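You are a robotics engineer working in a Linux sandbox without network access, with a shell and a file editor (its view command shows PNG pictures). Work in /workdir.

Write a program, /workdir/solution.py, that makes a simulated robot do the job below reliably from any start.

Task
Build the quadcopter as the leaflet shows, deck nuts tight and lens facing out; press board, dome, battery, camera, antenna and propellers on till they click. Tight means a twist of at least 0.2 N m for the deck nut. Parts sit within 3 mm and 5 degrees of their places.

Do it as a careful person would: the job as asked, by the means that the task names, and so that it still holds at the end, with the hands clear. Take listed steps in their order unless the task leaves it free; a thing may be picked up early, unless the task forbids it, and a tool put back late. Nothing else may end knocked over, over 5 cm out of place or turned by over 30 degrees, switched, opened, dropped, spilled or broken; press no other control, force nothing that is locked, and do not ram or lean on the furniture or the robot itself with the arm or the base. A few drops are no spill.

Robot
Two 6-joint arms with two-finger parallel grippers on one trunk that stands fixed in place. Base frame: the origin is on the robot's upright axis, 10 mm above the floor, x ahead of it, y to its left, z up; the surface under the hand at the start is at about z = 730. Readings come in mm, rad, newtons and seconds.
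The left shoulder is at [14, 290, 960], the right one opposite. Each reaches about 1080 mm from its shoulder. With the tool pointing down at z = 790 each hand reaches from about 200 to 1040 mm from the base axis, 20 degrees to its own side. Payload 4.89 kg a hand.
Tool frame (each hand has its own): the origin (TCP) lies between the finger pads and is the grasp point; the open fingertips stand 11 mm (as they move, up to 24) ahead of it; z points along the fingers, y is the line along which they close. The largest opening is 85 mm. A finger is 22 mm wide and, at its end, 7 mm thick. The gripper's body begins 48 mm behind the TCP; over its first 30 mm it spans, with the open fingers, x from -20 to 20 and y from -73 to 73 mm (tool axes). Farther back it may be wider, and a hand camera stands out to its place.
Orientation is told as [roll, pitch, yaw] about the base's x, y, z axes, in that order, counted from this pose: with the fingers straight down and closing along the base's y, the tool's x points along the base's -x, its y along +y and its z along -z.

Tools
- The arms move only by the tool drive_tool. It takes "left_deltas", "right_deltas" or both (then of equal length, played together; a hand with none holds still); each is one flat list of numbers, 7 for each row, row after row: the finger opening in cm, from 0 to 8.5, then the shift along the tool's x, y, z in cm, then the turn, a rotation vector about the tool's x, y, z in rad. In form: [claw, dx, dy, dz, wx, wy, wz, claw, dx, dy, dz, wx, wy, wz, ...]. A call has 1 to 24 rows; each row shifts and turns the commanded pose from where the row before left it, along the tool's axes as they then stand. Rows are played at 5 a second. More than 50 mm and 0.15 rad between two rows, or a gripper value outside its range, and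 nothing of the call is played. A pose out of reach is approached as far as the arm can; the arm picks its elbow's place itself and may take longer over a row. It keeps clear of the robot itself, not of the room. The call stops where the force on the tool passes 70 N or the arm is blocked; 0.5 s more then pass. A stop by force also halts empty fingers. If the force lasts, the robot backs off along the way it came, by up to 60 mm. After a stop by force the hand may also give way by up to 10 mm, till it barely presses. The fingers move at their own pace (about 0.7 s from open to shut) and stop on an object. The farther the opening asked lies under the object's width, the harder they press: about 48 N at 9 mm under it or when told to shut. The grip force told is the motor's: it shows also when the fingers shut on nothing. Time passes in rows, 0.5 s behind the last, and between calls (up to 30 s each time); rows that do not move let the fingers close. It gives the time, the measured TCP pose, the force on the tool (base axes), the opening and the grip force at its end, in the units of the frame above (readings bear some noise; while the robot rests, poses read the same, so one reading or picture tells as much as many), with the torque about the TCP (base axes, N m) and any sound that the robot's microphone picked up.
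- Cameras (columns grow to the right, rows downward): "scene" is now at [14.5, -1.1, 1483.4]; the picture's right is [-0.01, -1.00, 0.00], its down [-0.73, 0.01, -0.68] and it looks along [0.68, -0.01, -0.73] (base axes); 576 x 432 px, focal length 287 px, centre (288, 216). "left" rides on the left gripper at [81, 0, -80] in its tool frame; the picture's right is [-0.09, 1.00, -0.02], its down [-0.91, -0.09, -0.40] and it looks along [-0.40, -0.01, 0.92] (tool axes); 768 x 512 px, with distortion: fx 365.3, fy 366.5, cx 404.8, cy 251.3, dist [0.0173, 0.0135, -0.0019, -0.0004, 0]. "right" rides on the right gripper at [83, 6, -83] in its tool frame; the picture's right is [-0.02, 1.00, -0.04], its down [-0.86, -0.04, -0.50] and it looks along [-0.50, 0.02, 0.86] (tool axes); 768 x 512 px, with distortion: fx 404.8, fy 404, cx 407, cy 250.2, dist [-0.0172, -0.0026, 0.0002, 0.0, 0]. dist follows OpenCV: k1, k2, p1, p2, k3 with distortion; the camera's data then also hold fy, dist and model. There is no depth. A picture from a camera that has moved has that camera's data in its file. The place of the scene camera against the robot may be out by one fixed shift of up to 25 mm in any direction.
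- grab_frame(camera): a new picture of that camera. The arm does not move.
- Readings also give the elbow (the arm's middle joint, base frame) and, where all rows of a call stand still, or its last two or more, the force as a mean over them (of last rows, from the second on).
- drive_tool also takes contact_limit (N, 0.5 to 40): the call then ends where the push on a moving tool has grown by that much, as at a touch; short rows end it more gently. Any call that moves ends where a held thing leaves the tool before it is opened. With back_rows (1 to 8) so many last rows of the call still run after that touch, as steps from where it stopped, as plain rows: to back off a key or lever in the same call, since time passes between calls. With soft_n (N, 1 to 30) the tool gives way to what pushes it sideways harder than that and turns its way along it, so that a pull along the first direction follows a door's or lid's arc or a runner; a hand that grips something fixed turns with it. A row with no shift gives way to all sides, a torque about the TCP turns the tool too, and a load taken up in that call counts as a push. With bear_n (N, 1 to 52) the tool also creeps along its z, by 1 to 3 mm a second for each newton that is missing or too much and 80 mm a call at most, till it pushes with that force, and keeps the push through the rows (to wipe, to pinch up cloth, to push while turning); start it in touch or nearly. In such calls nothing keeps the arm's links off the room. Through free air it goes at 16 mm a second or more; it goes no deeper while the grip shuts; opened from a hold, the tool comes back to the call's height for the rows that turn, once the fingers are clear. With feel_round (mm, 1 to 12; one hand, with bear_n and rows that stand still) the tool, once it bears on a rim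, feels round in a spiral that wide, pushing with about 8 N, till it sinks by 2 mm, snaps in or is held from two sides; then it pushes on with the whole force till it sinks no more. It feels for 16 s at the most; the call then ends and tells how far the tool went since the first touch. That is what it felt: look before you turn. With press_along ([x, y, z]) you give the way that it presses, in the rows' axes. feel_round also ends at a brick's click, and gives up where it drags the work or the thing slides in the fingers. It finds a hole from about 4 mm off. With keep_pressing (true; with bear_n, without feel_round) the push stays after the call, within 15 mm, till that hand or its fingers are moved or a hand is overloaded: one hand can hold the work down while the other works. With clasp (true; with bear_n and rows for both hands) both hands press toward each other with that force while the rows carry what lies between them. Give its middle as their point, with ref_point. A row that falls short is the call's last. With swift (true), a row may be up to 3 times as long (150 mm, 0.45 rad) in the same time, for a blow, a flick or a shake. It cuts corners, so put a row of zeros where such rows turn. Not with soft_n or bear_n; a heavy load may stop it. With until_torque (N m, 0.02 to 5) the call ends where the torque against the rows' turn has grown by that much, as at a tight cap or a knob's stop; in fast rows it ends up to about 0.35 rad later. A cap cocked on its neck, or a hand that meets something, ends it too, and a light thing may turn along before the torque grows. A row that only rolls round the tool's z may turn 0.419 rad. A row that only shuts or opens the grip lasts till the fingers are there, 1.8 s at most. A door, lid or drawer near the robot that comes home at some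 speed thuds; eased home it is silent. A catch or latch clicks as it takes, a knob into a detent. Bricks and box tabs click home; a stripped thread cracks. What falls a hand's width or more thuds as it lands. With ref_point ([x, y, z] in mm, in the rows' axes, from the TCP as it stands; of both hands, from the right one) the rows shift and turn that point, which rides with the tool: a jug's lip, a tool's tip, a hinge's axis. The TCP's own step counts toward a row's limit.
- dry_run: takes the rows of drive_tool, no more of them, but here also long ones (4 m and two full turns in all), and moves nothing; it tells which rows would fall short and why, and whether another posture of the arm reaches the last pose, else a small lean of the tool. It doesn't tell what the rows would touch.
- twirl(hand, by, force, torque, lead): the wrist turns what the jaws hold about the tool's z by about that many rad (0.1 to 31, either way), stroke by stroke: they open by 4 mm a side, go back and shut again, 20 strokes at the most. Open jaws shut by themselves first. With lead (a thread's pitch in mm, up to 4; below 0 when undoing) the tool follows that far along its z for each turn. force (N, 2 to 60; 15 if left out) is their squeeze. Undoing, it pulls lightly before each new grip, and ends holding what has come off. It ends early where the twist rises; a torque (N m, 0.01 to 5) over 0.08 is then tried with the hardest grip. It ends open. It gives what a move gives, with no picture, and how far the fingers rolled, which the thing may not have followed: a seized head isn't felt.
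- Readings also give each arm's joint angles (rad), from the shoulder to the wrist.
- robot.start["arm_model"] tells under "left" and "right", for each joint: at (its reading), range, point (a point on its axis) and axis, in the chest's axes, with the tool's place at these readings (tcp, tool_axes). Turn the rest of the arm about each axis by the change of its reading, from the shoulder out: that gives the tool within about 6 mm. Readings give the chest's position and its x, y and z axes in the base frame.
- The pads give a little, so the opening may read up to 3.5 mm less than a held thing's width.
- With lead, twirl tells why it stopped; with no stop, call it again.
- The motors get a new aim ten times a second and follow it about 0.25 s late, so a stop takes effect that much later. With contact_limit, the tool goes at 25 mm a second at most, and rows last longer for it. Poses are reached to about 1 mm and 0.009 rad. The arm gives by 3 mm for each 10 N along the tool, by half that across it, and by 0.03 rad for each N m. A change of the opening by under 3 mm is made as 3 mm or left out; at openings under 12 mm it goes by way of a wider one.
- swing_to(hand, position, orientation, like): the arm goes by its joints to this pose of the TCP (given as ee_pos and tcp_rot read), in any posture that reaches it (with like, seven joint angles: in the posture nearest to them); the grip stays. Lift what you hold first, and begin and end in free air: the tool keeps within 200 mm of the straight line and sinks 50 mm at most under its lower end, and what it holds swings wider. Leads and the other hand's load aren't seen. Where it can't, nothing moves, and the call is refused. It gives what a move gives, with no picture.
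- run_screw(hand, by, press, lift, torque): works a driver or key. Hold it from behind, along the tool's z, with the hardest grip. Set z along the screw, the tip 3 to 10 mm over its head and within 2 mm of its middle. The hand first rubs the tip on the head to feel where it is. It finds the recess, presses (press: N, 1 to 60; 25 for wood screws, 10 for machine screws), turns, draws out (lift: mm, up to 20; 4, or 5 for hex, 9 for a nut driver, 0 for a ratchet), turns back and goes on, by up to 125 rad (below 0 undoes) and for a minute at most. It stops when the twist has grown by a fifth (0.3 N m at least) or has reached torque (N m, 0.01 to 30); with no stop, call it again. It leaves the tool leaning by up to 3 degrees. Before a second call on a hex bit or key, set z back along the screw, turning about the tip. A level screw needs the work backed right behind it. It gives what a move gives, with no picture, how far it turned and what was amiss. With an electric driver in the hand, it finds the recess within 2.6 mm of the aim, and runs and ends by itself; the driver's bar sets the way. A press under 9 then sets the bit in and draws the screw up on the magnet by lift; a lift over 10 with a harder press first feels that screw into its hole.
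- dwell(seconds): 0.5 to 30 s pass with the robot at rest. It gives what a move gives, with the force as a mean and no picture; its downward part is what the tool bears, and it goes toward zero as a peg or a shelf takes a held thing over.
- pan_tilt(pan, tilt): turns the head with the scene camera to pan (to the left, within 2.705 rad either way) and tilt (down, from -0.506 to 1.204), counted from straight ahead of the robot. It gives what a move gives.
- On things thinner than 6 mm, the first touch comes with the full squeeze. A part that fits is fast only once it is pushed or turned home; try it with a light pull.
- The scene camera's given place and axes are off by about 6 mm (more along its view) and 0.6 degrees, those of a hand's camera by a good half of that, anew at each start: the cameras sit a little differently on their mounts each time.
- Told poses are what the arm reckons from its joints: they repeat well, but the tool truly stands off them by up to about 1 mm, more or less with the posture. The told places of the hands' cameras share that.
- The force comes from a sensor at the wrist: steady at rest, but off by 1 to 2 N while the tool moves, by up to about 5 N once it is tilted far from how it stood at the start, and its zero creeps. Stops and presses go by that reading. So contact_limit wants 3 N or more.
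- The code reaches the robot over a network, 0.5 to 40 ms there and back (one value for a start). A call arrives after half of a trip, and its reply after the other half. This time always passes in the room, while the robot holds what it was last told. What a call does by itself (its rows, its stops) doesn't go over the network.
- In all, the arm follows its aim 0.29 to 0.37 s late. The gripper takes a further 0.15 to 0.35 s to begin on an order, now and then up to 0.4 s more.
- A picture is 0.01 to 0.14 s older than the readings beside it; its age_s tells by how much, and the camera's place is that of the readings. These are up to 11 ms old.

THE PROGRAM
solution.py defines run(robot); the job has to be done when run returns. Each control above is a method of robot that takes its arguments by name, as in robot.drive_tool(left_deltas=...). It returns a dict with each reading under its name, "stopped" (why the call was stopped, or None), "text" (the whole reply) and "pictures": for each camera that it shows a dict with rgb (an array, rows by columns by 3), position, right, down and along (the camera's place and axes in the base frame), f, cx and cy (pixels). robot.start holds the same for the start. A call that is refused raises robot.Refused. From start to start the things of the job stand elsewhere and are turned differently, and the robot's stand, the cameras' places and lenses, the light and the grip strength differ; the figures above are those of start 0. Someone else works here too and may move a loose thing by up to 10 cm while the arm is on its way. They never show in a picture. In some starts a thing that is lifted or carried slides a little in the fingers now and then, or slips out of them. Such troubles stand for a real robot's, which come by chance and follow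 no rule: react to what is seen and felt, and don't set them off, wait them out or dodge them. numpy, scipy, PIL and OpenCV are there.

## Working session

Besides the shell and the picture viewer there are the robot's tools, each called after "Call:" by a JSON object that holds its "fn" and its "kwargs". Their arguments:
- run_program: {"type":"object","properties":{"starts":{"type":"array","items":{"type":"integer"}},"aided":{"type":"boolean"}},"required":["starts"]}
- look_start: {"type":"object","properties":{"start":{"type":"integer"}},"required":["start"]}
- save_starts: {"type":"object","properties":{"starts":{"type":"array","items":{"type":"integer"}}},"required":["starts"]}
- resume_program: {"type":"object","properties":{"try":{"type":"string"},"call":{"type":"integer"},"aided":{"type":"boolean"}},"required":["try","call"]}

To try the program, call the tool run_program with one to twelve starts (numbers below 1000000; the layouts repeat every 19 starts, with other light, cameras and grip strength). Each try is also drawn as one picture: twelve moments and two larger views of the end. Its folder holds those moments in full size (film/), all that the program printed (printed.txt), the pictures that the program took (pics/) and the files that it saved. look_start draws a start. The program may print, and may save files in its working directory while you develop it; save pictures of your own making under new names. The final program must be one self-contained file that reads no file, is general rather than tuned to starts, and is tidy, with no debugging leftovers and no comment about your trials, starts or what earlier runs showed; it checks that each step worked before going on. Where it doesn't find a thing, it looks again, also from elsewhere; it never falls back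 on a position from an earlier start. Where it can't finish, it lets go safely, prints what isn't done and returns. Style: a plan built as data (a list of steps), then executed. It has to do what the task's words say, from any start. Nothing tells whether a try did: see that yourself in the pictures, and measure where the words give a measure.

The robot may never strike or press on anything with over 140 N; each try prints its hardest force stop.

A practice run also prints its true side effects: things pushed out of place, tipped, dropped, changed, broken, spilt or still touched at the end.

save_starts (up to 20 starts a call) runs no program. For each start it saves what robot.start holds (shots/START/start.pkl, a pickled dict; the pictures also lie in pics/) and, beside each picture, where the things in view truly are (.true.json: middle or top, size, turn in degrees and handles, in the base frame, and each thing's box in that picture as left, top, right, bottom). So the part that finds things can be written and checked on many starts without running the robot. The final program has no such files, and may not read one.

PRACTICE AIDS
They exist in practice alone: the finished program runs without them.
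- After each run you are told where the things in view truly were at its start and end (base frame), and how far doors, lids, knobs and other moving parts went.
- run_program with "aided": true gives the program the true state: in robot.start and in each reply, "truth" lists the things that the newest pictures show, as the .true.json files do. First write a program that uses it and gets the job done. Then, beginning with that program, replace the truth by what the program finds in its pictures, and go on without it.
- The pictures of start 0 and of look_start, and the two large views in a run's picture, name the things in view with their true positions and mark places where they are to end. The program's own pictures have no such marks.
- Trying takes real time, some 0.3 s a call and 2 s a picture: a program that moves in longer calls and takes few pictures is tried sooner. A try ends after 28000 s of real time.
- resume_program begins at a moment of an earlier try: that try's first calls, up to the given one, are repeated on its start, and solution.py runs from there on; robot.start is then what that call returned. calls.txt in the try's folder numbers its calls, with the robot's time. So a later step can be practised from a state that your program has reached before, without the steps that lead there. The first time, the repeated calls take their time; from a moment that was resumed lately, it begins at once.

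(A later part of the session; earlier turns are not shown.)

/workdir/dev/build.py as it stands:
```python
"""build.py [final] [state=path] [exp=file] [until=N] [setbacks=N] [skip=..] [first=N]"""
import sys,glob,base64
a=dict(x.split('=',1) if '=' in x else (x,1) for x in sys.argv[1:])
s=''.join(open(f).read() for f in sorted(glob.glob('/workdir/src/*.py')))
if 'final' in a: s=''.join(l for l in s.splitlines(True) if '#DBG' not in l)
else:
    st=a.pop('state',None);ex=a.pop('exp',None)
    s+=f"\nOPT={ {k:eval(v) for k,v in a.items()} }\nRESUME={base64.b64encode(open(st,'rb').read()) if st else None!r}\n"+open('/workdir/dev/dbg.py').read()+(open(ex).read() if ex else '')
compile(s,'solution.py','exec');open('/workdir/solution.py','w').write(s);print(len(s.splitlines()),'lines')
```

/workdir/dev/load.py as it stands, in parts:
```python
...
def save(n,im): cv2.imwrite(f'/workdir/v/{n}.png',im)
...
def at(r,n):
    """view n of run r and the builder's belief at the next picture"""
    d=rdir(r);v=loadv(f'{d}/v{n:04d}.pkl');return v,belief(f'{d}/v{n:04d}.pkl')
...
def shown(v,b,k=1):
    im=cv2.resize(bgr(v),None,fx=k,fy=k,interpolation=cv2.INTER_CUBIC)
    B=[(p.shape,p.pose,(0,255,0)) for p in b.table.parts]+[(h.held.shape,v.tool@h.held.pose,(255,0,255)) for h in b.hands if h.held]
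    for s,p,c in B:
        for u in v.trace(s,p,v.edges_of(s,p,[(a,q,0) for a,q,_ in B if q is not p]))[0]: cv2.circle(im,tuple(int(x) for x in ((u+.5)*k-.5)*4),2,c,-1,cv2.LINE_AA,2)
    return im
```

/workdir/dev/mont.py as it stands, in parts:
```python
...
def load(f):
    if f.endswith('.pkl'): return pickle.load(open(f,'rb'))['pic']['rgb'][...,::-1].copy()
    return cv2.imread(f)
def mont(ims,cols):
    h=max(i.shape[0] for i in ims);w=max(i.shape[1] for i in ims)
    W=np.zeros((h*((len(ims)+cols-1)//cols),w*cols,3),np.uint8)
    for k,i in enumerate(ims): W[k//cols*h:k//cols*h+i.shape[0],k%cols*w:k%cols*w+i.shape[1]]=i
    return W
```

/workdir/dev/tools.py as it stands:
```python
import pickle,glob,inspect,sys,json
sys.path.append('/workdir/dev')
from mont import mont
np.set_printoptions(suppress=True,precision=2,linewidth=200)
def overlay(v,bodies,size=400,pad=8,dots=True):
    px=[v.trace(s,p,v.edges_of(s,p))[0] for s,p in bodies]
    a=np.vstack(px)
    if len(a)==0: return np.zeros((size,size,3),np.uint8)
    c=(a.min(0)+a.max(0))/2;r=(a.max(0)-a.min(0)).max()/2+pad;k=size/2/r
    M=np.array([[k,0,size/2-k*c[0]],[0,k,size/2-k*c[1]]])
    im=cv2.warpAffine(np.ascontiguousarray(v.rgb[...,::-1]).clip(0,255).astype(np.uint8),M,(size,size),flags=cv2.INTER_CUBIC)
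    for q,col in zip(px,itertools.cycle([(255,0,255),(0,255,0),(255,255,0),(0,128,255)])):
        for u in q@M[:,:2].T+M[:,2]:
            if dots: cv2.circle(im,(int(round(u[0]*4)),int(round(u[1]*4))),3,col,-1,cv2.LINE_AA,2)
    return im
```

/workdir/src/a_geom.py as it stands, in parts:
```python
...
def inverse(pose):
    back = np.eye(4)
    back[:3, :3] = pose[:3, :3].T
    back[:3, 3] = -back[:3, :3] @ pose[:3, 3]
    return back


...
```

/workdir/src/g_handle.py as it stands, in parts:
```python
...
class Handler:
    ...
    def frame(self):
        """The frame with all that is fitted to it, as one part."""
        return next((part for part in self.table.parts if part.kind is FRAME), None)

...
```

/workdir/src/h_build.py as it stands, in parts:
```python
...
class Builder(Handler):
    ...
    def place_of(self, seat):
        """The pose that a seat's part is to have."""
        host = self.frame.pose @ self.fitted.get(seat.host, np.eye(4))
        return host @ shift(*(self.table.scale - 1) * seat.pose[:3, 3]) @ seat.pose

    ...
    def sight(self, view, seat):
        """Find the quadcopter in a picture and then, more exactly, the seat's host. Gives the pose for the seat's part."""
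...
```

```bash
        return cheapest([found])

''')
cut('g_handle','''        self.travel(hand, self.over(hand, part.pose @ way.grip), way.width + MARGIN)''','    def regard','''        tool, views = part.pose @ way.grip, []
        self.travel(hand, tool @ shift(z=-np.clip((self.over(hand, tool) - tool)[2, 3], 45, 72)), way.width + MARGIN)
        for standoff in (min(36, fingertip(way.width) + 6 - apply(inverse(way.grip), part.shape.corners)[:, 2].min()), 0):
            views.append(hand.look())
            if not self.table.follow(part, views, least=FAIR if part.rests else FAINT):
                raise Setback(f"the {part.kind.name} is not where it was")
            if hand.feel(part.pose @ way.grip @ shift(z=-standoff)) > 2.2:
                self.snags.append(part.pose @ way.grip)
                raise Setback(f"the fingers met something on their way to the {part.kind.name}")
        hand.grip(0)
        if abs(hand.width + 1.3 - way.width) > 2.8:
            self.snags.append(part.pose @ way.grip)
            raise Setback(f"the {part.kind.name} is not well between the fingers")
        view = hand.look()
        self.table.follow(part, [view], 2, least=FAINT)
        self.table.parts.remove(part)
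        hand.held, hand.held_width = replace(part, pose=inverse(view.tool) @ part.pose), hand.width
        dbg("in hand", P6(way.grip @ hand.held.pose))  #DBG
        out = self.way_out(hand)
        if out.any():
            hand.feel(shift(*out) @ hand.aim)
        hand.rise(20)

    def way_out(self, hand):
        """The shortest level shift after which the held part can be lifted without catching on another."""
        points = apply(hand.pose, np.vstack([apply(hand.held.pose, hand.held.shape.points[::3]), hand.outline(hand.width)]))
        points, others = points[points[:, 2] < self.table.z + CARRY], self.table.around(hand.pose[:3, 3])

        def catches(out):
            path = [*np.linspace(0, out, 5)[1:], *(out + height * UP for height in range(4, 40, 4))]
            return sum((other.distance(points + step) < -1).sum() for step in path for other in others)

        if catches(np.zeros(3)) < 4:
            return np.zeros(3)
        return min(lathe([(0, 0), (8, 1), (16, 1), (28, 1), (45, 1)], sides=12)[11:], key=lambda out: catches(out) + 0.2 * norm(out))

''')
sub('g_handle','''        if score < FAIR:
            raise Setback(f"the {part.kind.name} has shifted''','''        if score < FAINT:
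            raise Setback(f"the {part.kind.name} has shifted''')
cut('g_handle','    def let_go',None,'''    def let_go(self, hand):
        """Open the fingers and draw them back; give the part as it should then lie."""
        part = hand.part_with()
        hand.grip(hand.held_width + MARGIN)
        hand.back_off(40)
        return part

    def release(self, hand):
        """Let a part go on the table, and see how it comes to lie."""
        part = self.let_go(hand)
        steady = part.kind is FRAME or (part.pose @ inverse(part.kind.rests[0]))[2, 2] > 0.97
        if steady:
            self.table.parts.append(part)
        if not steady or not self.table.follow(part, [hand.look()]):
            self.examine(part.middle)

    def move(self, way, depth=0):
        """Carry out a way, or else clear the first part that is in it."""
        for blocker in way.blockers:
            if blocker.kind is not FRAME and depth < 3:
                return self.set_aside(blocker, depth + 1)
        hand = way.hand
        self.pick(way)
        self.travel(hand, self.over(hand, way.goal @ way.grip))
        self.regard(hand)
        tool = way.goal @ inverse(hand.held.pose)
        dbg("put", P6(way.goal), np.degrees(tilt(way.goal)), np.degrees(tilt(tool @ DOWN)))  #DBG
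        if hand.feel(shift(z=5) @ tool) > 2 or hand.feel(shift(z=-4) @ tool, 8) > 8:
            raise Setback(f"something is in the way of the {way.part.kind.name}")
        self.release(hand)
        if self.missing and not way.part.rests and way.part.kind is PLATE:
            self.examine(way.part.middle)

    def set_aside(self, part, depth=0):
        way = self.way_aside(part)
        if way is None:
            raise Setback(f"there is no way to move the {part.kind.name}")
        self.move(way, depth)

    def stand_clear(self):
        """Get the hands off the work and empty."""
        for hand in sorted(self.hands, key=lambda hand: hand.steadying):
            hand.take(hand.robot.dwell(seconds=0.5))
            hand.resync()
            hand.steadying = False
            if norm(hand.force) > 5:
                hand.ease()
            if not hand.held and hand.opening < hand.width - 2:
                hand.grip(hand.width + MARGIN)
            hand.rise(max(0.0, (self.over(hand, hand.aim) - hand.aim)[2, 3]))
        for hand in self.hands:
            if hand.held:
                self.unload(hand)

    def unload(self, hand):
        """Lower what the hand holds on to a free spot till it touches, and let go."""
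        middle = apply(hand.pose, hand.held.middle)
        for spot in self.free_spots(hand.held, middle):
            pose = self.over(hand, shift(*spot - middle[:2]) @ hand.pose)
            if self.strain(hand, shift(z=5 - CARRY) @ pose, hand.width + MARGIN, None)[0] < 5:
                self.travel(hand, pose)
                break
        hand.feel(shift(z=-CARRY - 10) @ self.over(hand, hand.aim), 15)
        self.release(hand)

    def recover(self):
        """After a setback: get the hands clear, and find out how things lie now."""
        slipped, self.active.slipped = self.active.slipped, None
        place = slipped.middle if slipped else self.active.pose[:3, 3]
        if slipped and slipped.kind is FRAME:
            self.table.parts.append(replace(slipped, pose=levelled(slipped.pose, self.table.z)))
        self.stand_clear()
        if self.frame:
            self.examine(place)
            if not slipped or slipped.kind in self.missing:
                self.survey()


def cheapest(ways):
    return min((way for way in ways if way.cost < np.inf), key=lambda way: way.cost, default=None)
''')
sub('g_handle','''    def look_over(self, hand, offset=(0, 0)):''','''    def look_over(self, hand):''')
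sub('g_handle','shift(x + offset[0], hand.sign * (y + offset[1]), SURVEY_Z)','shift(x, hand.sign * y, SURVEY_Z)')
E
cat > src/h_build.py <<'E'


# ----------------------------------------------------------------------------
# Building
# ----------------------------------------------------------------------------

SITE_REACH = 780.0  # how far the frame may be from either arm's upright axis
TIGHT = 0.2  # N m
STROKE = 2.8  # the wrist turns a nut from minus to plus this angle
FORCES = (12, 22, 32, 42, 52)  # a part is pressed with one after the other till it clicks


@dataclass(frozen=True, eq=False)
class Seat:
    """Where a part goes on its host, which is another seat's part or else the frame."""
    kind: Kind
    pose: np.ndarray
    lead: float  # at this height above its seat the part meets its pegs or rim
    play: float  # at this height it is safely on them
    host: "Seat" = None
    tips: bool = False  # pressing the part home would tip the frame, unless the other hand holds that down


def footprint(pose):
    """Convex outlines that cover the finished quadcopter and the fingers that work on it."""
    return [apply(pose, oblong(118, 52, at=(-9, 0))), *(apply(pose @ turn(z=sign * np.pi / 4), oblong(145, 34)) for sign in SIGNS)]


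def painted(outlines):
    layer = np.zeros(GRID.shape[:2], np.uint8)
    for outline in outlines:
        paint(layer, outline)
    return layer > 0


class Builder(Handler):
    """The steps of the plan."""

    def __init__(self, robot):
        super().__init__(robot)
        self.fitted = {}  # for each seat, its part's pose in the frame's axes
        self.fast = set()  # the seats whose parts have clicked or are screwed down

    # The site

    def choose_site(self, trapped):
        """A pose for the frame with room round it, with an end toward each hand and with few parts to be moved."""
        table, places, now = self.table, GRID[::5, ::5].reshape(-1, 2), levelled(self.frame.pose, self.table.z)
        places = places[(np.abs(places[:, 1]) < 300) & (places[:, 0] > 420) & (places[:, 0] < 800)]
        poses = np.array([now] + [shift(*place, table.z) @ turn(z=heading(now) + angle) for angle in np.radians(np.arange(-90, 91, 15)) for place in places])
        origin = shift(600)
        points = apply(inverse(origin), np.dstack([GRID, GRID[..., :1] * 0])[::4, ::4][painted(footprint(origin))[::4, ::4]])
        spots, centres = cells(np.array([apply(pose, points) for pose in poses])), poses[:, :2, 3]
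        cost = np.maximum(0, 6 - sample(table.clutter, spots).min(1)) + np.maximum(0, sample(distances(table.mat), spots).max(1) - 5)
        cost += 0.2 * np.maximum(0, 170 - sample(table.wall, cells(centres))) + 0.004 * norm(centres - [620, 0])
        cost += sum(np.maximum(0, norm(centres - hand.chain.points[0, :2]) - SITE_REACH) for hand in self.hands)
        cost += 20 * np.maximum(0, np.abs((poses[:, :2, 0] * unit(centres)).sum(1)) - 0.55)
        cost += [(0.7 + len(self.fitted)) * (distance > 0) + 0.004 * distance + 0.3 * angle for distance, angle in (apart(now, pose) for pose in poses)]
        for part in table.parts:
            if part.kind is not FRAME:
                gap = sample(distances(painted([apply(part.pose, part.shape.corners)])), spots).min(1)
                cost += 100 * (gap < 15) if part is trapped else gap < 6
        dbg("site", cost.min(), cost[0], P6(poses[cost.argmin()]), "frame", P6(self.frame.pose))  #DBG
        return poses[cost.argmin()]

    def intruders(self):
        """The loose parts on the site."""
        return [part for part in self.table.parts if part.kind is not FRAME and (painted([apply(part.pose, part.shape.corners)]) & self.site).any()]

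    def take_site(self, trapped=None):
        """Make room and put the frame there, away from a part that may be trapped under it."""
        site = self.choose_site(trapped)
        self.site = painted(footprint(site))
        for _ in range(24):
            distance, angle = apart(site, self.frame.pose)
            if self.intruders() or tilt(self.frame.pose) > 0.6:
                self.set_aside([*self.intruders(), self.frame][0])
            elif distance < 4 and angle < 0.04 and self.frame.rests:
                return
            elif way := cheapest(self.onward(way, site) for way in self.grasps(self.frame, self.grips(FRAME.grips))):
                self.move(way)
            else:
                self.set_aside(self.frame)
        raise Setback("the frame does not get to its site")

    def set_out(self, _):
        """Put the frame where both hands can work on it, and see that all else still lies where it did."""
        self.take_site()
        self.survey()

    # What is fitted

    def place_of(self, seat):
        """The pose that a seat's part is to have."""
        host = self.frame.pose @ self.fitted.get(seat.host, np.eye(4))
        return host @ shift(*(self.table.scale - 1) * seat.pose[:3, 3]) @ seat.pose

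    def spins(self, seat):
        """The turns in which a part fits its seat."""
        folds = seat.kind.folds or 12
        return [turn(z=2 * np.pi * k / folds) for k in range(folds)]

    def bodies(self, *but):
        """The frame (seat None) and the fitted parts, but for some, as blockers."""
        return [(self.table.shapes[seat.kind if seat else FRAME], self.frame.pose @ pose, -0.1)
                for seat, pose in {None: np.eye(4), **self.fitted}.items() if seat not in but]

    def record(self, seat, pose):
        """Make a part one with the frame or, with no pose, count it as loose again."""
        if pose is None:
            del self.fitted[seat]
        else:
            self.fitted[seat] = inverse(self.frame.pose) @ pose
        self.loose = list((Counter({kind: kind.count for kind in LOOSE}) - Counter(seat.kind for seat in self.fitted)).elements())
        members = [(FRAME, np.eye(4))] + [(seat.kind, pose) for seat, pose in self.fitted.items()]
        self.frame.shape = Shape(*([apply(pose, self.table.scale * corners) for kind, pose in members for corners in kind.solids[group]]
                                   for group in range(3)), pitch=2.5)

    def sight(self, view, seat):
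        """Find the quadcopter in a picture and then, more exactly, the seat's host. Gives the pose for the seat's part."""
        view.blockers += [(gripper(0), hand.pose, 3) for hand in self.hands if hand.steadying]
        if not any(self.table.follow(self.frame, [view], *search) for search in ((5, 0.06), (20, 0.4), (2, 0, FAINT))):
            raise Setback("the quadcopter is not where it was")
        host = self.frame.pose @ self.fitted.get(seat.host, np.eye(4))
        shape, others = self.table.shapes[seat.host.kind if seat.host else FRAME], self.bodies(seat.host)
        found = refine([view], [(shape, host)], RESTING, (5, 3, 2, 1.5) if seat.host else (2, 1.5), others)
        dbg("host", P6(inverse(host) @ found), edge_score([view], shape, found, others))  #DBG
        place = found @ inverse(host) @ self.place_of(seat)
        if seat.host:
            self.fitted[seat.host] = inverse(self.frame.pose) @ found
        return place

    def sits(self, views, seat):
        """Whether pictures show a fitted part on its seat."""
        shape, others = self.table.shapes[seat.kind], self.bodies(seat) + [part.body() for part in self.intruders()]
        found = refine(views, [(shape, self.frame.pose @ self.fitted[seat])], (0.05, 0.05, 2, 0.003, 0.003, 0.05), (5, 3, 2, 1.5), others)
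        score, gap = edge_score(views, shape, found, others) / seat.kind.crisp, (found - self.place_of(seat))[2, 3]
        dbg("INSPECT", seat.kind.name, score, P6(inverse(self.place_of(seat)) @ found))  #DBG
        return score > FAIR and gap < (2.5 if seat in self.fast else seat.play)

    def inspect(self, hand, seat):
        view = hand.look()
        self.sight(view, seat)
        if not self.sits([view], seat):
            raise Setback(f"the {seat.kind.name} does not seem to sit on its seat")

    def review(self, views):
        """Also see that the parts that only lie on their seats still do."""
        super().review(views)
        for seat in [seat for seat in self.fitted if seat not in self.fast]:
            pose = self.frame.pose @ self.fitted[seat]
            near = [view for view in in_sight(views, self.table.shapes[seat.kind], pose) if norm(view.eye - pose[:3, 3]) < 300]
            if len(near) > 1 and not self.sits(near, seat):
                self.record(seat, None)

    # Laying a part on its seat

    def fetch(self, seat):
        """Take a part for a seat, after setting it straight or clearing the way if need be. None if one lies on the seat."""
        for _ in range(12):
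            self.site, place = painted(footprint(self.frame.pose)), self.place_of(seat)
            parts = sorted(self.intruders(), key=lambda part: (part.kind is seat.kind, -part.middle[2]))[:1] or self.parts_of(seat.kind)
            for part in self.table.parts:
                if part.kind is seat.kind and self.lies_on(part, seat):
                    self.table.parts.remove(part)
                    return self.record(seat, part.pose)
            grasps = [way for part in parts if part.kind is seat.kind and part.upright for way in self.grasps(part, self.grips(part.kind.grips))]
            way = cheapest(self.onward(way, place @ spin, 0.004 * norm((place @ spin @ way.grip @ way.hand.mount - self.frame.pose)[:2, 3]))
                           for way in sorted(grasps, key=lambda way: way.cost)[:8] for spin in self.spins(seat))
            if way and not way.blockers:
                self.pick(way)
                return way
            part = way.blockers[0] if way and self.frame not in way.blockers else parts[0]
            way = self.way_aside(part)
            if way and self.frame not in way.blockers:
                self.move(way)
            else:
                self.take_site(part)
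        raise Setback(f"there is no way to bring the {seat.kind.name} to its seat")

    def lies_on(self, part, seat):
        """Whether a loose part has come to lie on its seat's pegs or in its rim."""
        miss = inverse(self.place_of(seat)) @ part.pose
        askew = seat.kind.folds in (1, 2, 4) and min(apart(miss, spin)[1] for spin in self.spins(seat)) > 0.07
        return norm(miss[:2, 3]) < 1.5 and miss[2, 3] < seat.play and tilt(miss) < 0.1 and not askew

    def home_in(self, hand, goal):
        """Bring the held part to a pose, as nearly as the arm's steps of a millimetre allow."""
        hand.line(goal @ inverse(hand.held.pose), 40, rest=1)
        for _ in range(3):
            miss = (goal - hand.pose @ hand.held.pose)[:2, 3]
            if np.abs(miss).max() < 0.6:
                break
            hand.line(shift(*miss.round()) @ hand.aim, rest=1)

    def enter(self, way, seat):
        """Lower the held part on to its pegs or into its rim."""
        hand, spin, lead = way.hand, inverse(self.place_of(seat)) @ way.goal, seat.lead * self.table.scale
        self.travel(hand, self.over(hand, way.goal @ inverse(hand.held.pose)))
        goal = self.sight(self.regard(hand), seat) @ spin
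        if hand.feel(shift(z=lead + 4) @ goal @ inverse(hand.held.pose)) > 2:
            raise Setback(f"something is in the way of the {seat.kind.name}")
        hand.heard = ""

        def gap():
            dbg("GAP", seat.kind.name, np.array(offset[:2]), P6(inverse(goal) @ hand.pose @ hand.held.pose))  #DBG
            return 0.0 if "snap" in hand.heard else (hand.pose @ hand.held.pose - goal)[2, 3]

        for offset in [(0, 0), (0, 0), *ring(0.8, sides=4), *ring(1.4, sides=8)]:
            goal = self.sight(self.regard(hand), seat) @ spin
            self.home_in(hand, shift(*offset[:2], lead + 2) @ goal)
            hand.feel(shift(z=-lead - 4) @ hand.aim, 8)
            if gap() > seat.play:
                hand.bear(8)
            if gap() <= seat.play:
                return
            hand.line(shift(z=lead + 3 - gap()) @ hand.pose, 40, rest=1)
        raise Setback(f"the {seat.kind.name} does not go on to its seat")

    def lay(self, seat, push=False):
        """Put a part on its seat and, if told so, push it home before letting go."""
        way = seat not in self.fitted and self.fetch(seat)
        if not way:
            return
        self.enter(way, seat)
        self.push_home(way.hand, seat, FORCES * push)
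        miss = inverse(self.place_of(seat)) @ self.let_go(way.hand).pose
        self.record(seat, self.place_of(seat) @ shift(z=seat.lead * (seat.play > seat.lead)) @ turn(z=heading(miss)))
        self.inspect(way.hand, seat)

    # Making it fast

    def push_home(self, hand, seat, forces):
        """Bear ever harder on a part till it clicks or the fingers slide over it, and ease off."""
        level = hand.pose[2, 3]
        for force in forces:
            if "snap" not in hand.heard and hand.pose[2, 3] > level - 5:
                hand.bear(force, 5)
                dbg("PRESS", seat.kind.name, force, hand.pose[2, 3] - level, hand.force, hand.heard)  #DBG
        hand.ease()
        if "snap" in hand.heard:
            self.fast.add(seat)

    def approach(self, seat, grips):
        """Bring a free hand over a fitted part, with its camera away from the other hand. Gives the way that it takes."""
        part = Part(seat.kind, self.table.shapes[seat.kind], shift(z=3) @ self.frame.pose @ self.fitted[seat])
        ways = [way for way in self.grasps(part, grips) if not way.hand.steadying]
        for way in ways:
            tool = part.pose @ way.grip
            way.cost += 0.2 * apart(way.hand.pose, tool)[1] - 0.05 * sum(apart(hand.pose, tool @ way.hand.mount)[0] for hand in self.hands if hand.steadying)
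        if not (way := cheapest(ways)):
            raise Setback(f"the {seat.kind.name} is out of reach")
        self.travel(way.hand, shift(z=35) @ part.pose @ way.grip, way.width and way.width + MARGIN)
        self.sight(way.hand.look(), seat)
        return way

    def steady(self, seat):
        """Hold the frame down: the hand on the side away from a seat bears on a motor arm there."""
        place, centre = self.place_of(seat)[:3, 3], self.frame.pose[:3, 3]
        helper = max(self.hands, key=lambda hand: hand.sign * np.cross(place, centre)[2])
        beams = [apply(pose, self.table.scale * np.array([46, 0, 8])) for arm, pose in self.fitted.items()
                 if arm.kind in (RED_ARM, YELLOW_ARM) and arm.pose[0, 3] * seat.pose[0, 3] < 0]
        beam = max(beams, key=lambda beam: helper.sign * np.cross(place, unit(apply(self.frame.pose, beam)))[2])
        grip = shift(*beam + fingertip(0) * UP) @ turn(z=np.pi * (seat.pose[0, 3] < 0)) @ DOWN
        self.travel(helper, self.over(helper, self.frame.pose @ grip), 0)
        self.sight(helper.look(), seat)
        if helper.feel(shift(z=-3) @ self.frame.pose @ grip, 20) > 6:
            raise Setback("the fingers met something on their way to hold the frame down")
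        helper.bear(14, keep_pressing=True)
        helper.steadying = True

    def press_on(self, seat):
        """Put a part on its seat and press it till it clicks: between the fingers, or else with their tips."""
        self.lay(seat, not seat.tips)
        crown = self.table.shapes[seat.kind].corners[:, 2].max() / self.table.scale
        for listed in (seat.kind.grips, [(0, crown, 0, angle) for angle in ALL_ROUND]):
            if seat in self.fast:
                return
            if seat.tips:
                self.steady(seat)
            way = self.approach(seat, self.grips(listed))
            way.hand.heard = ""
            if way.hand.feel(shift(z=2 if way.width else -2) @ self.frame.pose @ self.fitted[seat] @ way.grip, 20) > seat.play + 2:
                raise Setback(f"the fingers met something on their way to the {seat.kind.name}")
            way.hand.grip(0)
            self.push_home(way.hand, seat, FORCES)
            way.hand.grip(way.width and way.width + MARGIN)
            for hand in [way.hand] + [hand for hand in self.hands if hand.steadying]:
                hand.rise(40)
                hand.steadying = False
            self.travel(way.hand, self.over(way.hand, way.hand.aim))
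            self.inspect(way.hand, seat)
        if seat not in self.fast:
            print(f"The {seat.kind.name} sits on its seat and was pressed with full force, but no click was heard.")

    def screw_on(self, seat):
        """Put a nut on its stud, run it down stroke by stroke and make it tight, bearing on it so that the frame stays put."""
        self.lay(seat)
        if seat in self.fast:
            return
        way = self.approach(seat, self.grips([(0, 7.5, 20, angle) for angle in ALL_ROUND]))
        hand, seated, twist = way.hand, False, 0.0
        for _ in range(14):
            hand.roll(-STROKE)
            hand.feel(shift(*(self.sight(hand.look(), seat) @ way.grip)[:3, 3]) @ turn(z=heading(hand.aim @ DOWN)) @ DOWN)
            zero, level = hand.twist, hand.pose[2, 3]
            hand.grip(0)
            if abs(hand.width + 1 - way.width) > 2.5:
                raise Setback("the deck nut is not between the fingers")
            zero = (zero + hand.twist) / 2
            hand.bear(12, 3)
            seated = seated or hand.roll(STROKE, bear_n=12, until_torque=0.12)
            while seated and hand.wrist < STROKE - 0.1 and twist < 1.5 * TIGHT and hand.pose[2, 3] > level - 5:
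                hand.roll(hand.wrist + 0.1, rest=1, bear_n=18)
                twist = max(twist, hand.twist - zero)
            dbg("STROKE", hand.pose[2, 3] - level, hand.wrist, twist)  #DBG
            hand.ease()
            hand.grip(way.width + MARGIN)
            if twist > 1.25 * TIGHT:
                break
        else:
            raise Setback("the deck nut does not get tight")
        hand.rise(40)
        self.record(seat, self.place_of(seat))
        self.fast |= set(self.fitted)
        self.inspect(hand, seat)
E
cat > src/i_plan.py <<'E'


# ----------------------------------------------------------------------------
# The plan
# ----------------------------------------------------------------------------

TRIES = 10


@dataclass(frozen=True)
class Step:
    text: str
    action: callable
    seat: Seat = None


def make_plan():
    """The steps in the leaflet's order. The frame's x points to its camera bay."""
    motors = ((YELLOW_ARM, YELLOW_PROPELLER, 45), (RED_ARM, RED_PROPELLER, 135), (YELLOW_ARM, YELLOW_PROPELLER, -135), (RED_ARM, RED_PROPELLER, -45))
    arms = [Seat(kind, turn(z=np.radians(angle)) @ shift(HOLES_RADIUS, 0, FRAME_TOP), 7.5, 2.5) for kind, _, angle in motors]
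    plate = Seat(PLATE, shift(z=ARM_TOP), 10.5, 2.5)
    nuts = [Seat(NUT, shift(sign * STUD_X, 0, DECK_TOP), 5.2, 7) for sign in SIGNS]
    clicking = [Seat(BOARD, shift(z=BOSS_TOP - ARM_TOP), 6, 4, plate),
                Seat(DOME, shift(z=DECK_TOP - ARM_TOP), 4.5, 3, plate),
                Seat(ANTENNA, shift(ANTENNA_X, 0, FRAME_TOP) @ turn(z=np.pi / 2), 8, 5, tips=True),
                Seat(CAMERA, shift(CAMERA_X, 0, FRAME_TOP), 4.8, 3.3, tips=True),
                Seat(BATTERY, shift(BATTERY_X, 0, FRAME_TOP) @ turn(z=np.pi / 2), 4.8, 3.3, tips=True)]
    clicking += [Seat(kind, shift(MOTOR_RADIUS - HOLES_RADIUS, 0, MOTOR_TOP - FRAME_TOP), 7.8, 5, arm) for (_, kind, _), arm in zip(motors, arms)]
    return [Step("find the parts", lambda builder, _: builder.get_bearings()),
            Step("set out the frame", Builder.set_out),
            *(Step(f"lay a {seat.kind.name} on the frame", Builder.lay, seat) for seat in (*arms, plate)),
            *(Step("screw a deck nut on", Builder.screw_on, seat) for seat in nuts),
            *(Step(f"press the {seat.kind.name} on", Builder.press_on, seat) for seat in clicking)]


def run(robot):
    builder, plan, done, setbacks = Builder(robot), make_plan(), set(), Counter()
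    dbg_begin(builder, plan, done)  #DBG

    def left():
        return [step for step in plan if step not in done or step.seat and step.seat not in builder.fitted]

    def attempt(action, *arguments):
        try:
            action(*arguments)
        except (Setback, robot.Refused) as setback:
            print(f"Setback: {setback}")
            dbg_setback(setback)  #DBG
            return False
        return True

    in_order = True
    in_order = OPT.get("in_order", True)  #DBG
    while left() and setbacks[step := left()[0]] < TRIES:
        dbg_step(builder, step, in_order)  #DBG
        if not in_order:
            in_order = attempt(builder.recover)
        elif in_order := attempt(step.action, builder, step.seat):
            done.add(step)
        setbacks[step] += not in_order
    if left():
        any(attempt(builder.stand_clear) for _ in range(3))
        print("Not done:", "; ".join(step.text for step in left()))
    for hand in builder.hands:
        attempt(builder.travel, hand, hand.parking)
E
python - <<'E'
s=open('/workdir/dev/dbg.py').read()
i=s.index('def dbg_setback');j=s.index('_run=run')
s=s[:i]+'''def dbg_setback(e):
    _SB[0]+=1;dbg('SETBACK',e)
    if _SB[0]>=OPT.get('setbacks',99): _full(_B[0],'trouble');raise Quit
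def dbg_begin(b,plan,done):
    _B[:]=b,list(plan)
    if RESUME:
        restore(b,plan,RESUME);_C[0]=RESUME['call'];OPT.setdefault('in_order',RESUME['tag']!='trouble')
        done|={s for i,s in enumerate(plan) if i==0 or i==1 and RESUME.get('setout',True) or s.seat in (b.fitted if i<7 else b.fast)}
        if 'experiment' in globals(): experiment(b,plan)
    _B.append(done)
    plan[:]=[s for i,s in enumerate(plan) if i not in OPT.get('skip',())]
def dbg_step(b,step,ok):
    i=_B[1].index(step)
    _full(b,i if ok else 'trouble');dbg('=====',i,step.text if ok else 'recover','cpu',_tm.process_time())
    if i>=OPT.get('until',99): raise Quit
    if _C[0]>OPT.get('calls',2600): raise Quit
'''+s[j:]
s=s.replace("b,plan=_B\n","b,plan=_B[:2]\n").replace("    idx=lambda s:[st.seat for st in plan].index(s)\n","")
s=s.replace("d=dict(_light(),tag=tag,","d=dict(_light(),tag=tag,setout=_B[1][1] in _B[2],active=b.hands.index(b.active),slipped=[_part(h.slipped) for h in b.hands],snags=b.snags,")
s=s.replace("'held','parking')","'held','parking','slipped')")
s=s.replace(";b.frame=([p for p in tb.parts if p.kind is FRAME]+[None])[0]","")
s=s.replace("vars(h).update(v)\n","vars(h).update(v)\n        b.active=b.hands[d.get('active',0)];b.snags=d.get('snags',[])\n        for h,p in zip(b.hands,d.get('slipped',())): h.slipped=mk(p)\n")
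s=s.replace("    except Quit: pass\n","    except Quit: pass\n    except Exception: dbg('CRASH',_tb.format_exc());raise\n")
open('/workdir/dev/dbg.py','w').write(s)
E
cat > dev/w1.py <<'E'
exec(open('/workdir/dev/load.py').read())
b=full('016_start0',203);rng=np.random.default_rng(0);base=list(b.table.parts)
for kind,(x,y) in [(ANTENNA,(0,94)),(NUT,(90,0)),(NUT,(180,0)),(NUT,(0,0)),(RED_ARM,(90,0)),(RED_ARM,(180,-14)),(RED_PROPELLER,(90,0)),(RED_PROPELLER,(0,161)),(PLATE,(180,0)),(BOARD,(180,0)),(DOME,(180,0)),(BATTERY,(90,0)),(BATTERY,(180,0)),(BATTERY,(0,90)),(CAMERA,(90,0)),(CAMERA,(180,0)),(CAMERA,(0,-90))]:
    tb=b.table;p=Part(kind,tb.shapes[kind],tb.rested(kind,shift(560,200)@turn(z=rng.uniform(0,6))@tipped((x,y))[0]),False)
    tb.parts=base+[p];t0=time.time();w=b.way_aside(p)
    if w is None: print(kind.name,x,y,'NONE');continue
    print(kind.name,x,y,round(time.time()-t0,1),'s cost',round(w.cost,1),w.hand.side,'w',round(w.width),'pick lean',np.degrees([tilt(p.pose@w.grip@DOWN),tilt(w.goal@w.grip@DOWN),tilt(w.goal)]).round(),'drop',(apply(w.goal,p.shape.corners)[:,2].min()-tb.z).round(1),'tip',apply(w.grip,(0,0,fingertip(w.width))),'elev',(w.goal@w.grip)[2,1].round(2),[q.kind.name for q in w.blockers])
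E
python dev/w1.py
```

```text
antenna 0 94 0.8 s cost 10.5 left w 12 pick lean [50. 44.  0.] drop 0.0 tip [-2.5   0.   18.25] elev -0.0 []
deck nut 90 0 0.8 s cost 13.9 left w 20 pick lean [62. 28.  0.] drop 0.0 tip [0.   2.49 5.65] elev 0.0 []
deck nut 180 0 5.5 s cost 15.8 right w 20 pick lean [20. 62. 98.] drop 3.6 tip [-0.   -3.88  8.96] elev 0.0 []
deck nut 0 0 3.3 s cost 5.2 right w 20 pick lean [0. 0. 0.] drop 0.0 tip [0.   0.   3.92] elev 0.0 []
red arm 90 0 0.7 s cost 8.0 left w 24 pick lean [47. 48.  9.] drop 0.0 tip [76.64  4.27 10.49] elev -0.13 []
red arm 180 -14 4.9 s cost 10.5 right w 16 pick lean [62. 62. 42.] drop 0.0 tip [ 3.43 -0.    0.5 ] elev 0.0 []
red propeller 90 0 0.7 s cost 19.2 right w 16 pick lean [38. 50. 40.] drop 0.0 tip [-5.36  1.02  7.84] elev 0.77 []
red propeller 0 161 4.3 s cost 18.9 left w 16 pick lean [38. 74. 49.] drop -0.0 tip [8.51 0.   5.62] elev 0.0 []
deck plate 180 0 2.8 s cost 12.5 left w 55 pick lean [74. 50. 56.] drop -0.0 tip [-21.36  -0.     0.59] elev 0.0 []
board 180 0 3.1 s cost 19.2 right w 27 pick lean [20. 62. 98.] drop 0.1 tip [-3.88  0.    5.8 ] elev -0.0 []
dome 180 0 6.0 s cost 9.4 left w 49 pick lean [38. 74. 68.] drop 0.0 tip [ 5.36 -0.    8.78] elev -0.0 []
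battery 90 0 0.7 s cost 4.1 right w 55 pick lean [20. 70.  0.] drop 2.0 tip [-0.   -1.25  8.86] elev -0.0 []
battery 180 0 1.6 s cost 13.8 right w 24 pick lean [38. 74. 68.] drop 0.0 tip [-8.13 -0.   12.82] elev 0.0 []
battery 0 90 0.5 s cost 9.2 left w 24 pick lean [62. 28.  0.] drop 0.0 tip [-2.49 -0.    8.58] elev 0.0 []
camera 90 0 0.5 s cost 14.0 right w 28 pick lean [50. 40.  0.] drop 0.0 tip [4.41 2.17 7.66] elev -0.0 []
camera 180 0 2.0 s cost 20.3 right w 20 pick lean [38. 74. 68.] drop 0.0 tip [ 5.36  0.   12.7 ] elev 0.0 []
camera 0 -90 0.8 s cost 9.4 right w 20 pick lean [20. 70.  0.] drop 1.0 tip [-1.25 -0.    9.84] elev 0.0 []
```

```bash
cd /workdir && python dev/build.py state=runs/016_start0/state0203.z setbacks=3
```

```text
2137 lines
```

Call:
{"fn": "resume_program", "kwargs": {"try": "016_start0", "call": 203}}

```text
start 0: the program ran to its end; ended at 1256 s after 593 calls; force stops 0; side effects: qc battery is still touched; picture: runs/025_start0/film.png
truly, at the start (base frame, mm): quadcopter frame middle [844.0, -77.0, 746.0], turned 83.0 degrees; red motor arm middle [692.0, 376.0, 747.0], turned 64.0 degrees; yellow motor arm middle [676.0, 31.0, 747.0], turned -19.0 degrees; red motor arm middle [770.0, 58.0, 747.0], turned -91.0 degrees; yellow motor arm middle [547.0, 11.0, 747.0], turned 92.0 degrees; deck plate middle [676.0, -112.0, 738.0], turned -135.0 degrees; deck nut middle [885.0, 273.0, 737.0], turned -125.0 degrees; deck nut middle [650.0, 262.0, 737.0], turned 72.0 degrees; flight board middle [847.0, 103.0, 736.0], turned -124.0 degrees; clear dome middle [572.0, -195.0, 747.0], turned -22.0 degrees; flight battery middle [741.0, -334.0, 741.0], turned 108.0 degrees; flight camera middle [778.0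, -211.0, 741.0], turned -100.0 degrees; stub antenna middle [632.0, -422.0, 737.0], turned 111.0 degrees; red propeller middle [513.0, -283.0, 738.0], turned -89.0 degrees; yellow propeller middle [680.0, -250.0, 738.0], turned -25.0 degrees; red propeller middle [837.0, -304.0, 738.0], turned -93.0 degrees
truly, at the end (base frame, mm): quadcopter frame middle [618.0, -73.0, 746.0], turned 66.0 degrees; red motor arm middle [653.0, -141.0, 753.0], turned -67.0 degrees; yellow motor arm middle [565.0, -102.0, 753.0], turned -158.0 degrees; red motor arm middle [604.0, -14.0, 753.0], turned 112.0 degrees; yellow motor arm middle [692.0, -55.0, 753.0], turned 18.0 degrees; deck plate middle [628.0, -77.0, 759.0], turned -115.0 degrees; deck nut middle [593.0, -62.0, 763.0], turned 108.0 degrees; deck nut middle [663.0, -93.0, 763.0], turned 34.0 degrees; flight board middle [628.0, -77.0, 766.0], turned -115.0 degrees; clear dome middle [628.0, -77.0, 773.0], turned -20.0 degrees; flight battery middle [568.0, -52.0, 761.0], turned -114.0 degrees; flight camera middle [692.0, -107.0, 755.0], turned 65.0 degrees; stub antenna middle [544.0, -39.0, 761.0], turned 65.0 degrees; red propeller middle [513.0, -283.0, 738.0], turned -89.0 degrees; yellow propeller middle [680.0, -250.0, 738.0], turned -25.0 degrees; yellow propeller middle [743.0, -405.0, 738.0], turned -16.0 degrees
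Setback: the antenna does not seem to sit on its seat
Setback: the antenna does not seem to sit on its seat
Setback: the battery does not go on to its seat
```

```bash
cd /workdir; grep -v '\] \. \|follow\|host\|regard' runs/025*/log.txt | cut -c1-150
```

```text
[203] ===== 7 screw a deck nut on cpu 1.4
[203] pick deck nut right 0.19 [649.96 262. 730.24 0. -0. 1.89] grip [ 0. 0. 27.52 0. 0. 30. ]
[211] in hand [ 0.09 -0.05 -0.48 0.27 -0.22 -3.41]
[218] GAP deck nut [0 0] [-0.01 -0.03 4.9 0.15 -0.02 -0.06]
[218] GAP deck nut [0 0] [-0.01 -0.03 4.9 0.15 -0.02 -0.06]
[222] INSPECT deck nut 1.01 [ -0. -0.02 4.19 0.03 -0.03 -30.56]
[230] STROKE -0.9 2.8 0.0
[238] STROKE -0.6 2.8 0.0
[246] STROKE 0.2 2.8 0.0
[254] STROKE -0.9 2.8 0.0
[262] STROKE -0.5 2.79 0.0
[270] STROKE -0.5 2.79 0.0
[278] STROKE -0.8 2.8 0.0
[304] STROKE -0.2 1.88 0.32
[309] INSPECT deck nut 1.11 [-0.03 -0.01 1.16 -0.01 -0.04 0.04]
[309] ===== 8 screw a deck nut on cpu 10.24
[309] pick deck nut left 0.69 [885.57 272.99 730.24 0. -0. -0.44] grip [ 0. 0. 27.52 0. 0. 0. ]
[317] in hand [-0.36 0.15 -0.5 0.15 -0.1 0.51]
[325] GAP deck nut [0 0] [-1.07 0.04 4.79 0.04 0.3 -0.41]
[325] GAP deck nut [0 0] [-1.07 0.04 4.79 0.04 0.3 -0.41]
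[329] INSPECT deck nut 1.05 [ -0.01 0.01 5.02 -0.02 -0.03 -150.42]
[337] STROKE -0.6 2.8 0.0
[345] STROKE -0.6 2.79 0.0
[353] STROKE -0.3 2.8 0.0
[361] STROKE -0.5 2.8 0.0
[369] STROKE -0.5 2.8 0.0
[377] STROKE -0.7 2.79 0.0
[385] STROKE -0.6 2.8 0.0
[417] STROKE -0.6 1.09 0.31
[422] INSPECT deck nut 1.05 [ 0.01 0. -0.71 -0.03 0. -0.04]
[422] ===== 9 press the board on cpu 20.35
[448] EXAMINE [847.09 103.28]
[458] HUNT board [846.9 103.81 735.81] [(5.02, 1.07, 1), (5.01, 1.06, 1), (1.45, 0.3, 41), (1.12, 0.22, 146), (1.09, 0.21, 149), (1.01, 0.2, 142), (0.
[458] STOCK 9 of 9 []
[458] pick board left 0.33 [846.94 103.8 730.24 0. -0. -33.99] grip [ 0. 0. 24.7 0. 0. 0. ]
[465] in hand [ 0.89 0.11 0.06 -0.05 -0.29 -0.14]
[472] GAP board [0 0] [ 0.27 -0.33 4.24 0.24 -0. -0.2 ]
[473] GAP board [0 0] [-0.04 -0.16 -0.36 0.18 -0. -0.15]
[477] INSPECT board 1.17 [ -0.02 0.01 0.25 -0.04 -0.01 -179.89]
[477] ===== 10 press the dome on cpu 35.75
[477] pick dome left 0.33 [ 572.18 -194.67 730.24 -0. 0. -0.54] grip [ 0. 0. 24.76 0. 0. -30. ]
[485] in hand [ 0.65 1.12 -0.28 0.29 -0.34 -1.58]
[490] slid? 0.86 [ 2.49 -0.05 -3.75 -0.02 -0.45 -0. ]
[490] SLID 1.12 [-0.26 -0.88 -0. 0. 0. -0. ]
[493] GAP dome [0 0] [-0.17 -0.54 0.66 0.02 0.13 0.1 ]
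[493] GAP dome [0 0] [-0.17 -0.54 0.66 0.02 0.13 0.1 ]
[494] PRESS dome 12 -1.4 [ 0. 1.6 13.4] snap
[498] INSPECT dome 1.36 [ 0.03 -0.03 0.34 0.05 -0.04 -150.57]
[498] ===== 11 press the antenna on cpu 39.43
[498] pick antenna right 1.99 [ 638.49 -437.89 738.45 -87.34 60.93 81.44] grip [ -20.21 -0. 28.52 84.5 0. -158.93]
[506] in hand [ 0.72 0.34 -2.05 0.14 -0.07 -0.23]
[509] put [ 632. -422. 730.24 0. 0. 90. ] 0.0 55.93
[514] EXAMINE [ 632.33 -422.62 743.4 ]
[524] HUNT antenna [ 632.9 -423.15 748.11] [(4.07, 0.83, 0), (4.06, 0.83, 0), (4.05, 0.83, 0), (4.0, 0.82, 0), (4.0, 0.82, 0), (3.87, 0.79, 0), (3.79,
[524] pick antenna right 0.15 [ 633.09 -423.29 730.24 -0. -0. 28.04] grip [ 0. 0. 40.26 0. 0. -30. ]
[531] in hand [ 0.37 -0.39 0.22 -0.1 -0.04 -0.36]
[539] GAP antenna [0 0] [ 0.21 -0.22 1.1 0.15 0.16 -0.22]
[539] GAP antenna [0 0] [ 0.21 -0.22 1.1 0.15 0.16 -0.22]
[543] INSPECT antenna 0.09 [ 0. 0.01 1.72 0.01 -0.01 118.8 ]
[543] SETBACK the antenna does not seem to sit on its seat
[543] ===== 11 recover cpu 51.93
[547] EXAMINE [542.9 -38.7 825.1]
[558] INSPECT antenna 0.71 [ 0.17 -0.06 2.68 -0.05 0.05 119.11]
[583] STOCK 6 of 6 []
[583] ===== 11 press the antenna on cpu 60.99
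[594] PRESS antenna 12 -0.4 [-0.9 1.1 13.3]
[595] PRESS antenna 22 -1.7 [-2.6 0.6 22.1] snap
[603] INSPECT antenna 0.13 [ 0.01 0. -0.1 -0.01 -0.01 119.01]
[603] SETBACK the antenna does not seem to sit on its seat
[603] ===== 11 recover cpu 63.73
[607] EXAMINE [543.2 -39. 824.9]
[643] STOCK 6 of 6 []
[643] ===== 11 press the antenna on cpu 72.44
[643] ===== 12 press the camera on cpu 72.45
[643] pick camera right 0.54 [ 782.68 -212.45 730.24 0. 0. 169.39] grip [ 0. 0. 30.46 0. 0. 0. ]
[651] in hand [ 0.94 -0.03 0.11 0.02 -0.15 -0. ]
[659] GAP camera [0 0] [ 0.22 -0.35 4.79 0.02 0.08 0.15]
[660] GAP camera [0 0] [ 0.28 -0.31 4.79 0.02 0.14 0.21]
[660] GAP camera [0 0] [ 0.28 -0.31 4.79 0.02 0.14 0.21]
[665] GAP camera [0 0] [ 0.28 -0.1 4.99 0.02 0.08 -0.03]
[666] GAP camera [0 0] [0.42 0.08 4.79 0.02 0.08 0.09]
[666] GAP camera [0 0] [0.42 0.08 4.79 0.02 0.08 0.09]
[670] GAP camera [0.8 0. ] [ 0.72 -0.02 4.99 0.25 -0.32 -0.09]
[671] GAP camera [0.8 0. ] [ 0.73 0.07 5. 0.25 -0.44 -0.09]
[671] GAP camera [0.8 0. ] [ 0.73 0.07 5. 0.25 -0.44 -0.09]
[676] GAP camera [0. 0.8] [-0.08 1.03 4.99 -0.09 0.02 0.3 ]
[677] GAP camera [0. 0.8] [0.04 1.18 4.89 0.02 0.14 0.36]
[677] GAP camera [0. 0.8] [0.04 1.18 4.89 0.02 0.14 0.36]
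[681] GAP camera [-0.8 0. ] [-0.86 0.09 4.79 0.02 0.02 -0.36]
[682] GAP camera [-0.8 0. ] [-0.8 0.17 4.69 0.02 0.25 -0.24]
[682] GAP camera [-0.8 0. ] [-0.8 0.17 4.69 0.02 0.25 -0.24]
[686] GAP camera [-0. -0.8] [ 0.2 -0.17 1.29 -0.49 -0.15 -0.11]
[686] GAP camera [-0. -0.8] [ 0.2 -0.17 1.29 -0.49 -0.15 -0.11]
[690] INSPECT camera 0.76 [ 0.01 0.12 1.32 -0.04 -0.01 -2.77]
[700] PRESS camera 12 -0.6 [-2.5 -2.9 12.3]
[701] PRESS camera 22 -1.4 [-2.4 -1.7 22.4] snap
[709] INSPECT camera 0.86 [-0.01 -0.1 1.32 0.08 0.02 -0.63]
[709] ===== 13 press the battery on cpu 81.27
[709] pick battery right 0.17 [ 741. -334.9 730.24 -0. -0. 108.39] grip [ 0. 0. 26.58 -0. -0. -90. ]
[718] in hand [-0.3 0.55 -0.49 0.09 0.15 -0.1 ]
[725] GAP battery [0 0] [-0.18 0.04 4.96 -0.02 0.38 -0.05]
[726] GAP battery [0 0] [-0.15 0.2 4.76 0.21 0.04 -0.17]
[726] GAP battery [0 0] [-0.15 0.2 4.76 0.21 0.04 -0.17]
[730] GAP battery [0 0] [ 0.3 -0.62 4.96 -0.48 0.27 -0.37]
[731] GAP battery [0 0] [ 0.29 -0.66 4.66 -0.19 -0.02 0.03]
[731] GAP battery [0 0] [ 0.29 -0.66 4.66 -0.19 -0.02 0.03]
[735] GAP battery [0.8 0. ] [-0.57 1.2 4.86 -0.31 0.15 -0.03]
[736] GAP battery [0.8 0. ] [-0.61 1.35 4.76 0.09 0.04 -0.03]
[736] GAP battery [0.8 0. ] [-0.61 1.35 4.76 0.09 0.04 -0.03]
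[741] GAP battery [0. 0.8] [-1.02 -0.72 4.96 -0.08 0.44 -0.03]
[742] GAP battery [0. 0.8] [-0.99 -0.69 4.76 0.26 0.27 -0.03]
[742] GAP battery [0. 0.8] [-0.99 -0.69 4.76 0.26 0.27 -0.03]
[746] GAP battery [-0.8 0. ] [ 0.74 -0.78 4.76 -0.19 -0.02 0.04]
[747] GAP battery [-0.8 0. ] [ 0.64 -0.83 4.76 -0.02 0.09 -0.08]
[747] GAP battery [-0.8 0. ] [ 0.64 -0.83 4.76 -0.02 0.09 -0.08]
[751] GAP battery [-0. -0.8] [ 1.19 0.18 4.66 -0.19 0.04 0.09]
[752] GAP battery [-0. -0.8] [ 1.1 0.19 4.66 -0.08 0.04 -0.02]
[752] GAP battery [-0. -0.8] [ 1.1 0.19 4.66 -0.08 0.04 -0.02]
[756] GAP battery [1.4 0. ] [-0.65 1.43 4.96 -0.59 -0.14 0.21]
[757] GAP battery [1.4 0. ] [-0.7 1.31 4.76 -0.19 0.04 0.21]
[757] GAP battery [1.4 0. ] [-0.7 1.31 4.76 -0.19 0.04 0.21]
[762] GAP battery [0.99 0.99] [-1.7 0.85 4.76 -0.19 0.04 -0.03]
[763] GAP battery [0.99 0.99] [-1.88 1.07 4.66 -0.02 0.04 -0.14]
[763] GAP battery [0.99 0.99] [-1.88 1.07 4.66 -0.02 0.04 -0.14]
[767] GAP battery [0. 1.4] [-1.57 -0.68 4.66 -0.19 0.04 0.05]
[768] GAP battery [0. 1.4] [-1.48 -0.56 4.66 -0.02 0.04 0.05]
[768] GAP battery [0. 1.4] [-1.48 -0.56 4.66 -0.02 0.04 0.05]
[772] GAP battery [-0.99 0.99] [-0.24 -1.46 4.66 -0.02 0.04 -0.27]
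[773] GAP battery [-0.99 0.99] [-0.33 -1.44 4.66 0.09 0.04 -0.27]
[773] GAP battery [-0.99 0.99] [-0.33 -1.44 4.66 0.09 0.04 -0.27]
[777] GAP battery [-1.4 0. ] [ 0.54 -1.39 4.86 -0.19 -0.54 0.14]
[778] GAP battery [-1.4 0. ] [ 0.32 -1.39 4.56 -0.19 -0.08 0.25]
[778] GAP battery [-1.4 0. ] [ 0.32 -1.39 4.56 -0.19 -0.08 0.25]
[782] GAP battery [-0.99 -0.99] [ 1. -0.8 4.66 -0.14 -0.25 0.03]
[783] GAP battery [-0.99 -0.99] [ 1.23 -0.35 4.46 -0.02 -0.42 -0.09]
[783] GAP battery [-0.99 -0.99] [ 1.23 -0.35 4.46 -0.02 -0.42 -0.09]
[789] GAP battery [-0. -1.4] [ 1.36 0.93 5.06 -0.19 0.26 0.07]
[790] GAP battery [-0. -1.4] [ 1.55 0.61 4.96 -0.02 0.04 0.07]
[790] GAP battery [-0. -1.4] [ 1.55 0.61 4.96 -0.02 0.04 0.07]
[794] GAP battery [ 0.99 -0.99] [ 0.67 0.82 4.96 -0.14 0.15 0.05]
[795] GAP battery [ 0.99 -0.99] [ 0.82 0.92 4.86 -0.02 0.04 0.05]
[795] GAP battery [ 0.99 -0.99] [ 0.82 0.92 4.86 -0.02 0.04 0.05]
[796] SETBACK the battery does not go on to its seat
[796] END
```

```bash
cd /workdir && dev/lg 025 718 740 130 | grep -v '\] \. '; ls runs/025*/v07[23]* runs/025*/v054* runs/025*/v060*; cat > dev/s2.py <<'E'
exec(open('/workdir/dev/load.py').read())
ims=[]
for n,si in ((727,11),(543,9)):
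    v,b=at('025',n);seat=b.S[si];h=[h for h in b.hands if h.held]
    if h: v.blockers.append((h[0].held.shape,v.tool@h[0].held.pose,1))
    place=b.sight(v,seat);b.frame.pose=place@inverse(b.place_of(seat))@b.frame.pose
    ims.append(shown(v,b,2)[300:1024,430:1200])
save('m1',mont(ims,2))
E
python dev/s2.py
```

```text
[718] follow battery 0.91 [-0.7 -0.32 -0. 0. -0. -0.19] True
[718] in hand [-0.3 0.55 -0.49 0.09 0.15 -0.1 ]
[721] regard 1.15 [ 0.02 0.25 -0. 0. 0. -0. ]
[721] follow frame 1.23 [ 0.18 0.04 0. -0. -0. 0.96] True
[721] host [-0.26 -0.43 0. 0. 0. -1.06] 0.5
[723] regard 1.04 [ 0.03 0.01 -0. 0. 0. -0. ]
[723] follow frame 1.16 [-0.13 0.43 0. -0. 0. 0.02] True
[723] host [-0.19 -0.35 0. 0. 0. -0.94] 0.34
[725] GAP battery [0 0] [-0.18 0.04 4.96 -0.02 0.38 -0.05]
[726] GAP battery [0 0] [-0.15 0.2 4.76 0.21 0.04 -0.17]
[726] GAP battery [0 0] [-0.15 0.2 4.76 0.21 0.04 -0.17]
[728] regard 1.03 [-0.01 -0. -0. 0. 0. -0. ]
[728] follow frame 1.13 [-0.02 -0.36 0. 0. 0. 0.01] True
[728] host [-0.36 -0.37 0. 0. 0. -0.74] 0.26
[730] GAP battery [0 0] [ 0.3 -0.62 4.96 -0.48 0.27 -0.37]
[731] GAP battery [0 0] [ 0.29 -0.66 4.66 -0.19 -0.02 0.03]
[731] GAP battery [0 0] [ 0.29 -0.66 4.66 -0.19 -0.02 0.03]
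[733] regard 1.02 [ 0.03 -0.03 -0. 0. 0. -0. ]
[733] follow frame 1.17 [ 0.04 0.02 -0. -0. -0. -0.02] True
[733] host [-0.03 -0.41 0. 0. -0. -0.78] 0.27
[735] GAP battery [0.8 0. ] [-0.57 1.2 4.86 -0.31 0.15 -0.03]
[736] GAP battery [0.8 0. ] [-0.61 1.35 4.76 0.09 0.04 -0.03]
[736] GAP battery [0.8 0. ] [-0.61 1.35 4.76 0.09 0.04 -0.03]
[738] regard 1.01 [-0.02 0.02 -0. 0. 0. -0. ]
[738] follow frame 1.11 [0.17 0.01 0. 0. 0. 0.01] True
[738] host [ 0.17 -0.28 0. 0. 0. -0.79] 0.25
runs/025_start0/v0543.pkl
runs/025_start0/v0603.pkl
runs/025_start0/v0609.pkl
runs/025_start0/v0721.pkl
runs/025_start0/v0723.pkl
runs/025_start0/v0728.pkl
runs/025_start0/v0733.pkl
runs/025_start0/v0738.pklTraceback (most recent call last):
  File "/workdir/dev/s2.py", line 4, in <module>
    v,b=at('025',n);seat=b.S[si];h=[h for h in b.hands if h.held]
        ~~^^^^^^^^^
  File "<string>", line 28, in at
  File "<string>", line 9, in loadv
FileNotFoundError: [Errno 2] No such file or directory: '/workdir/runs/025_start0/v0727.pkl'
```

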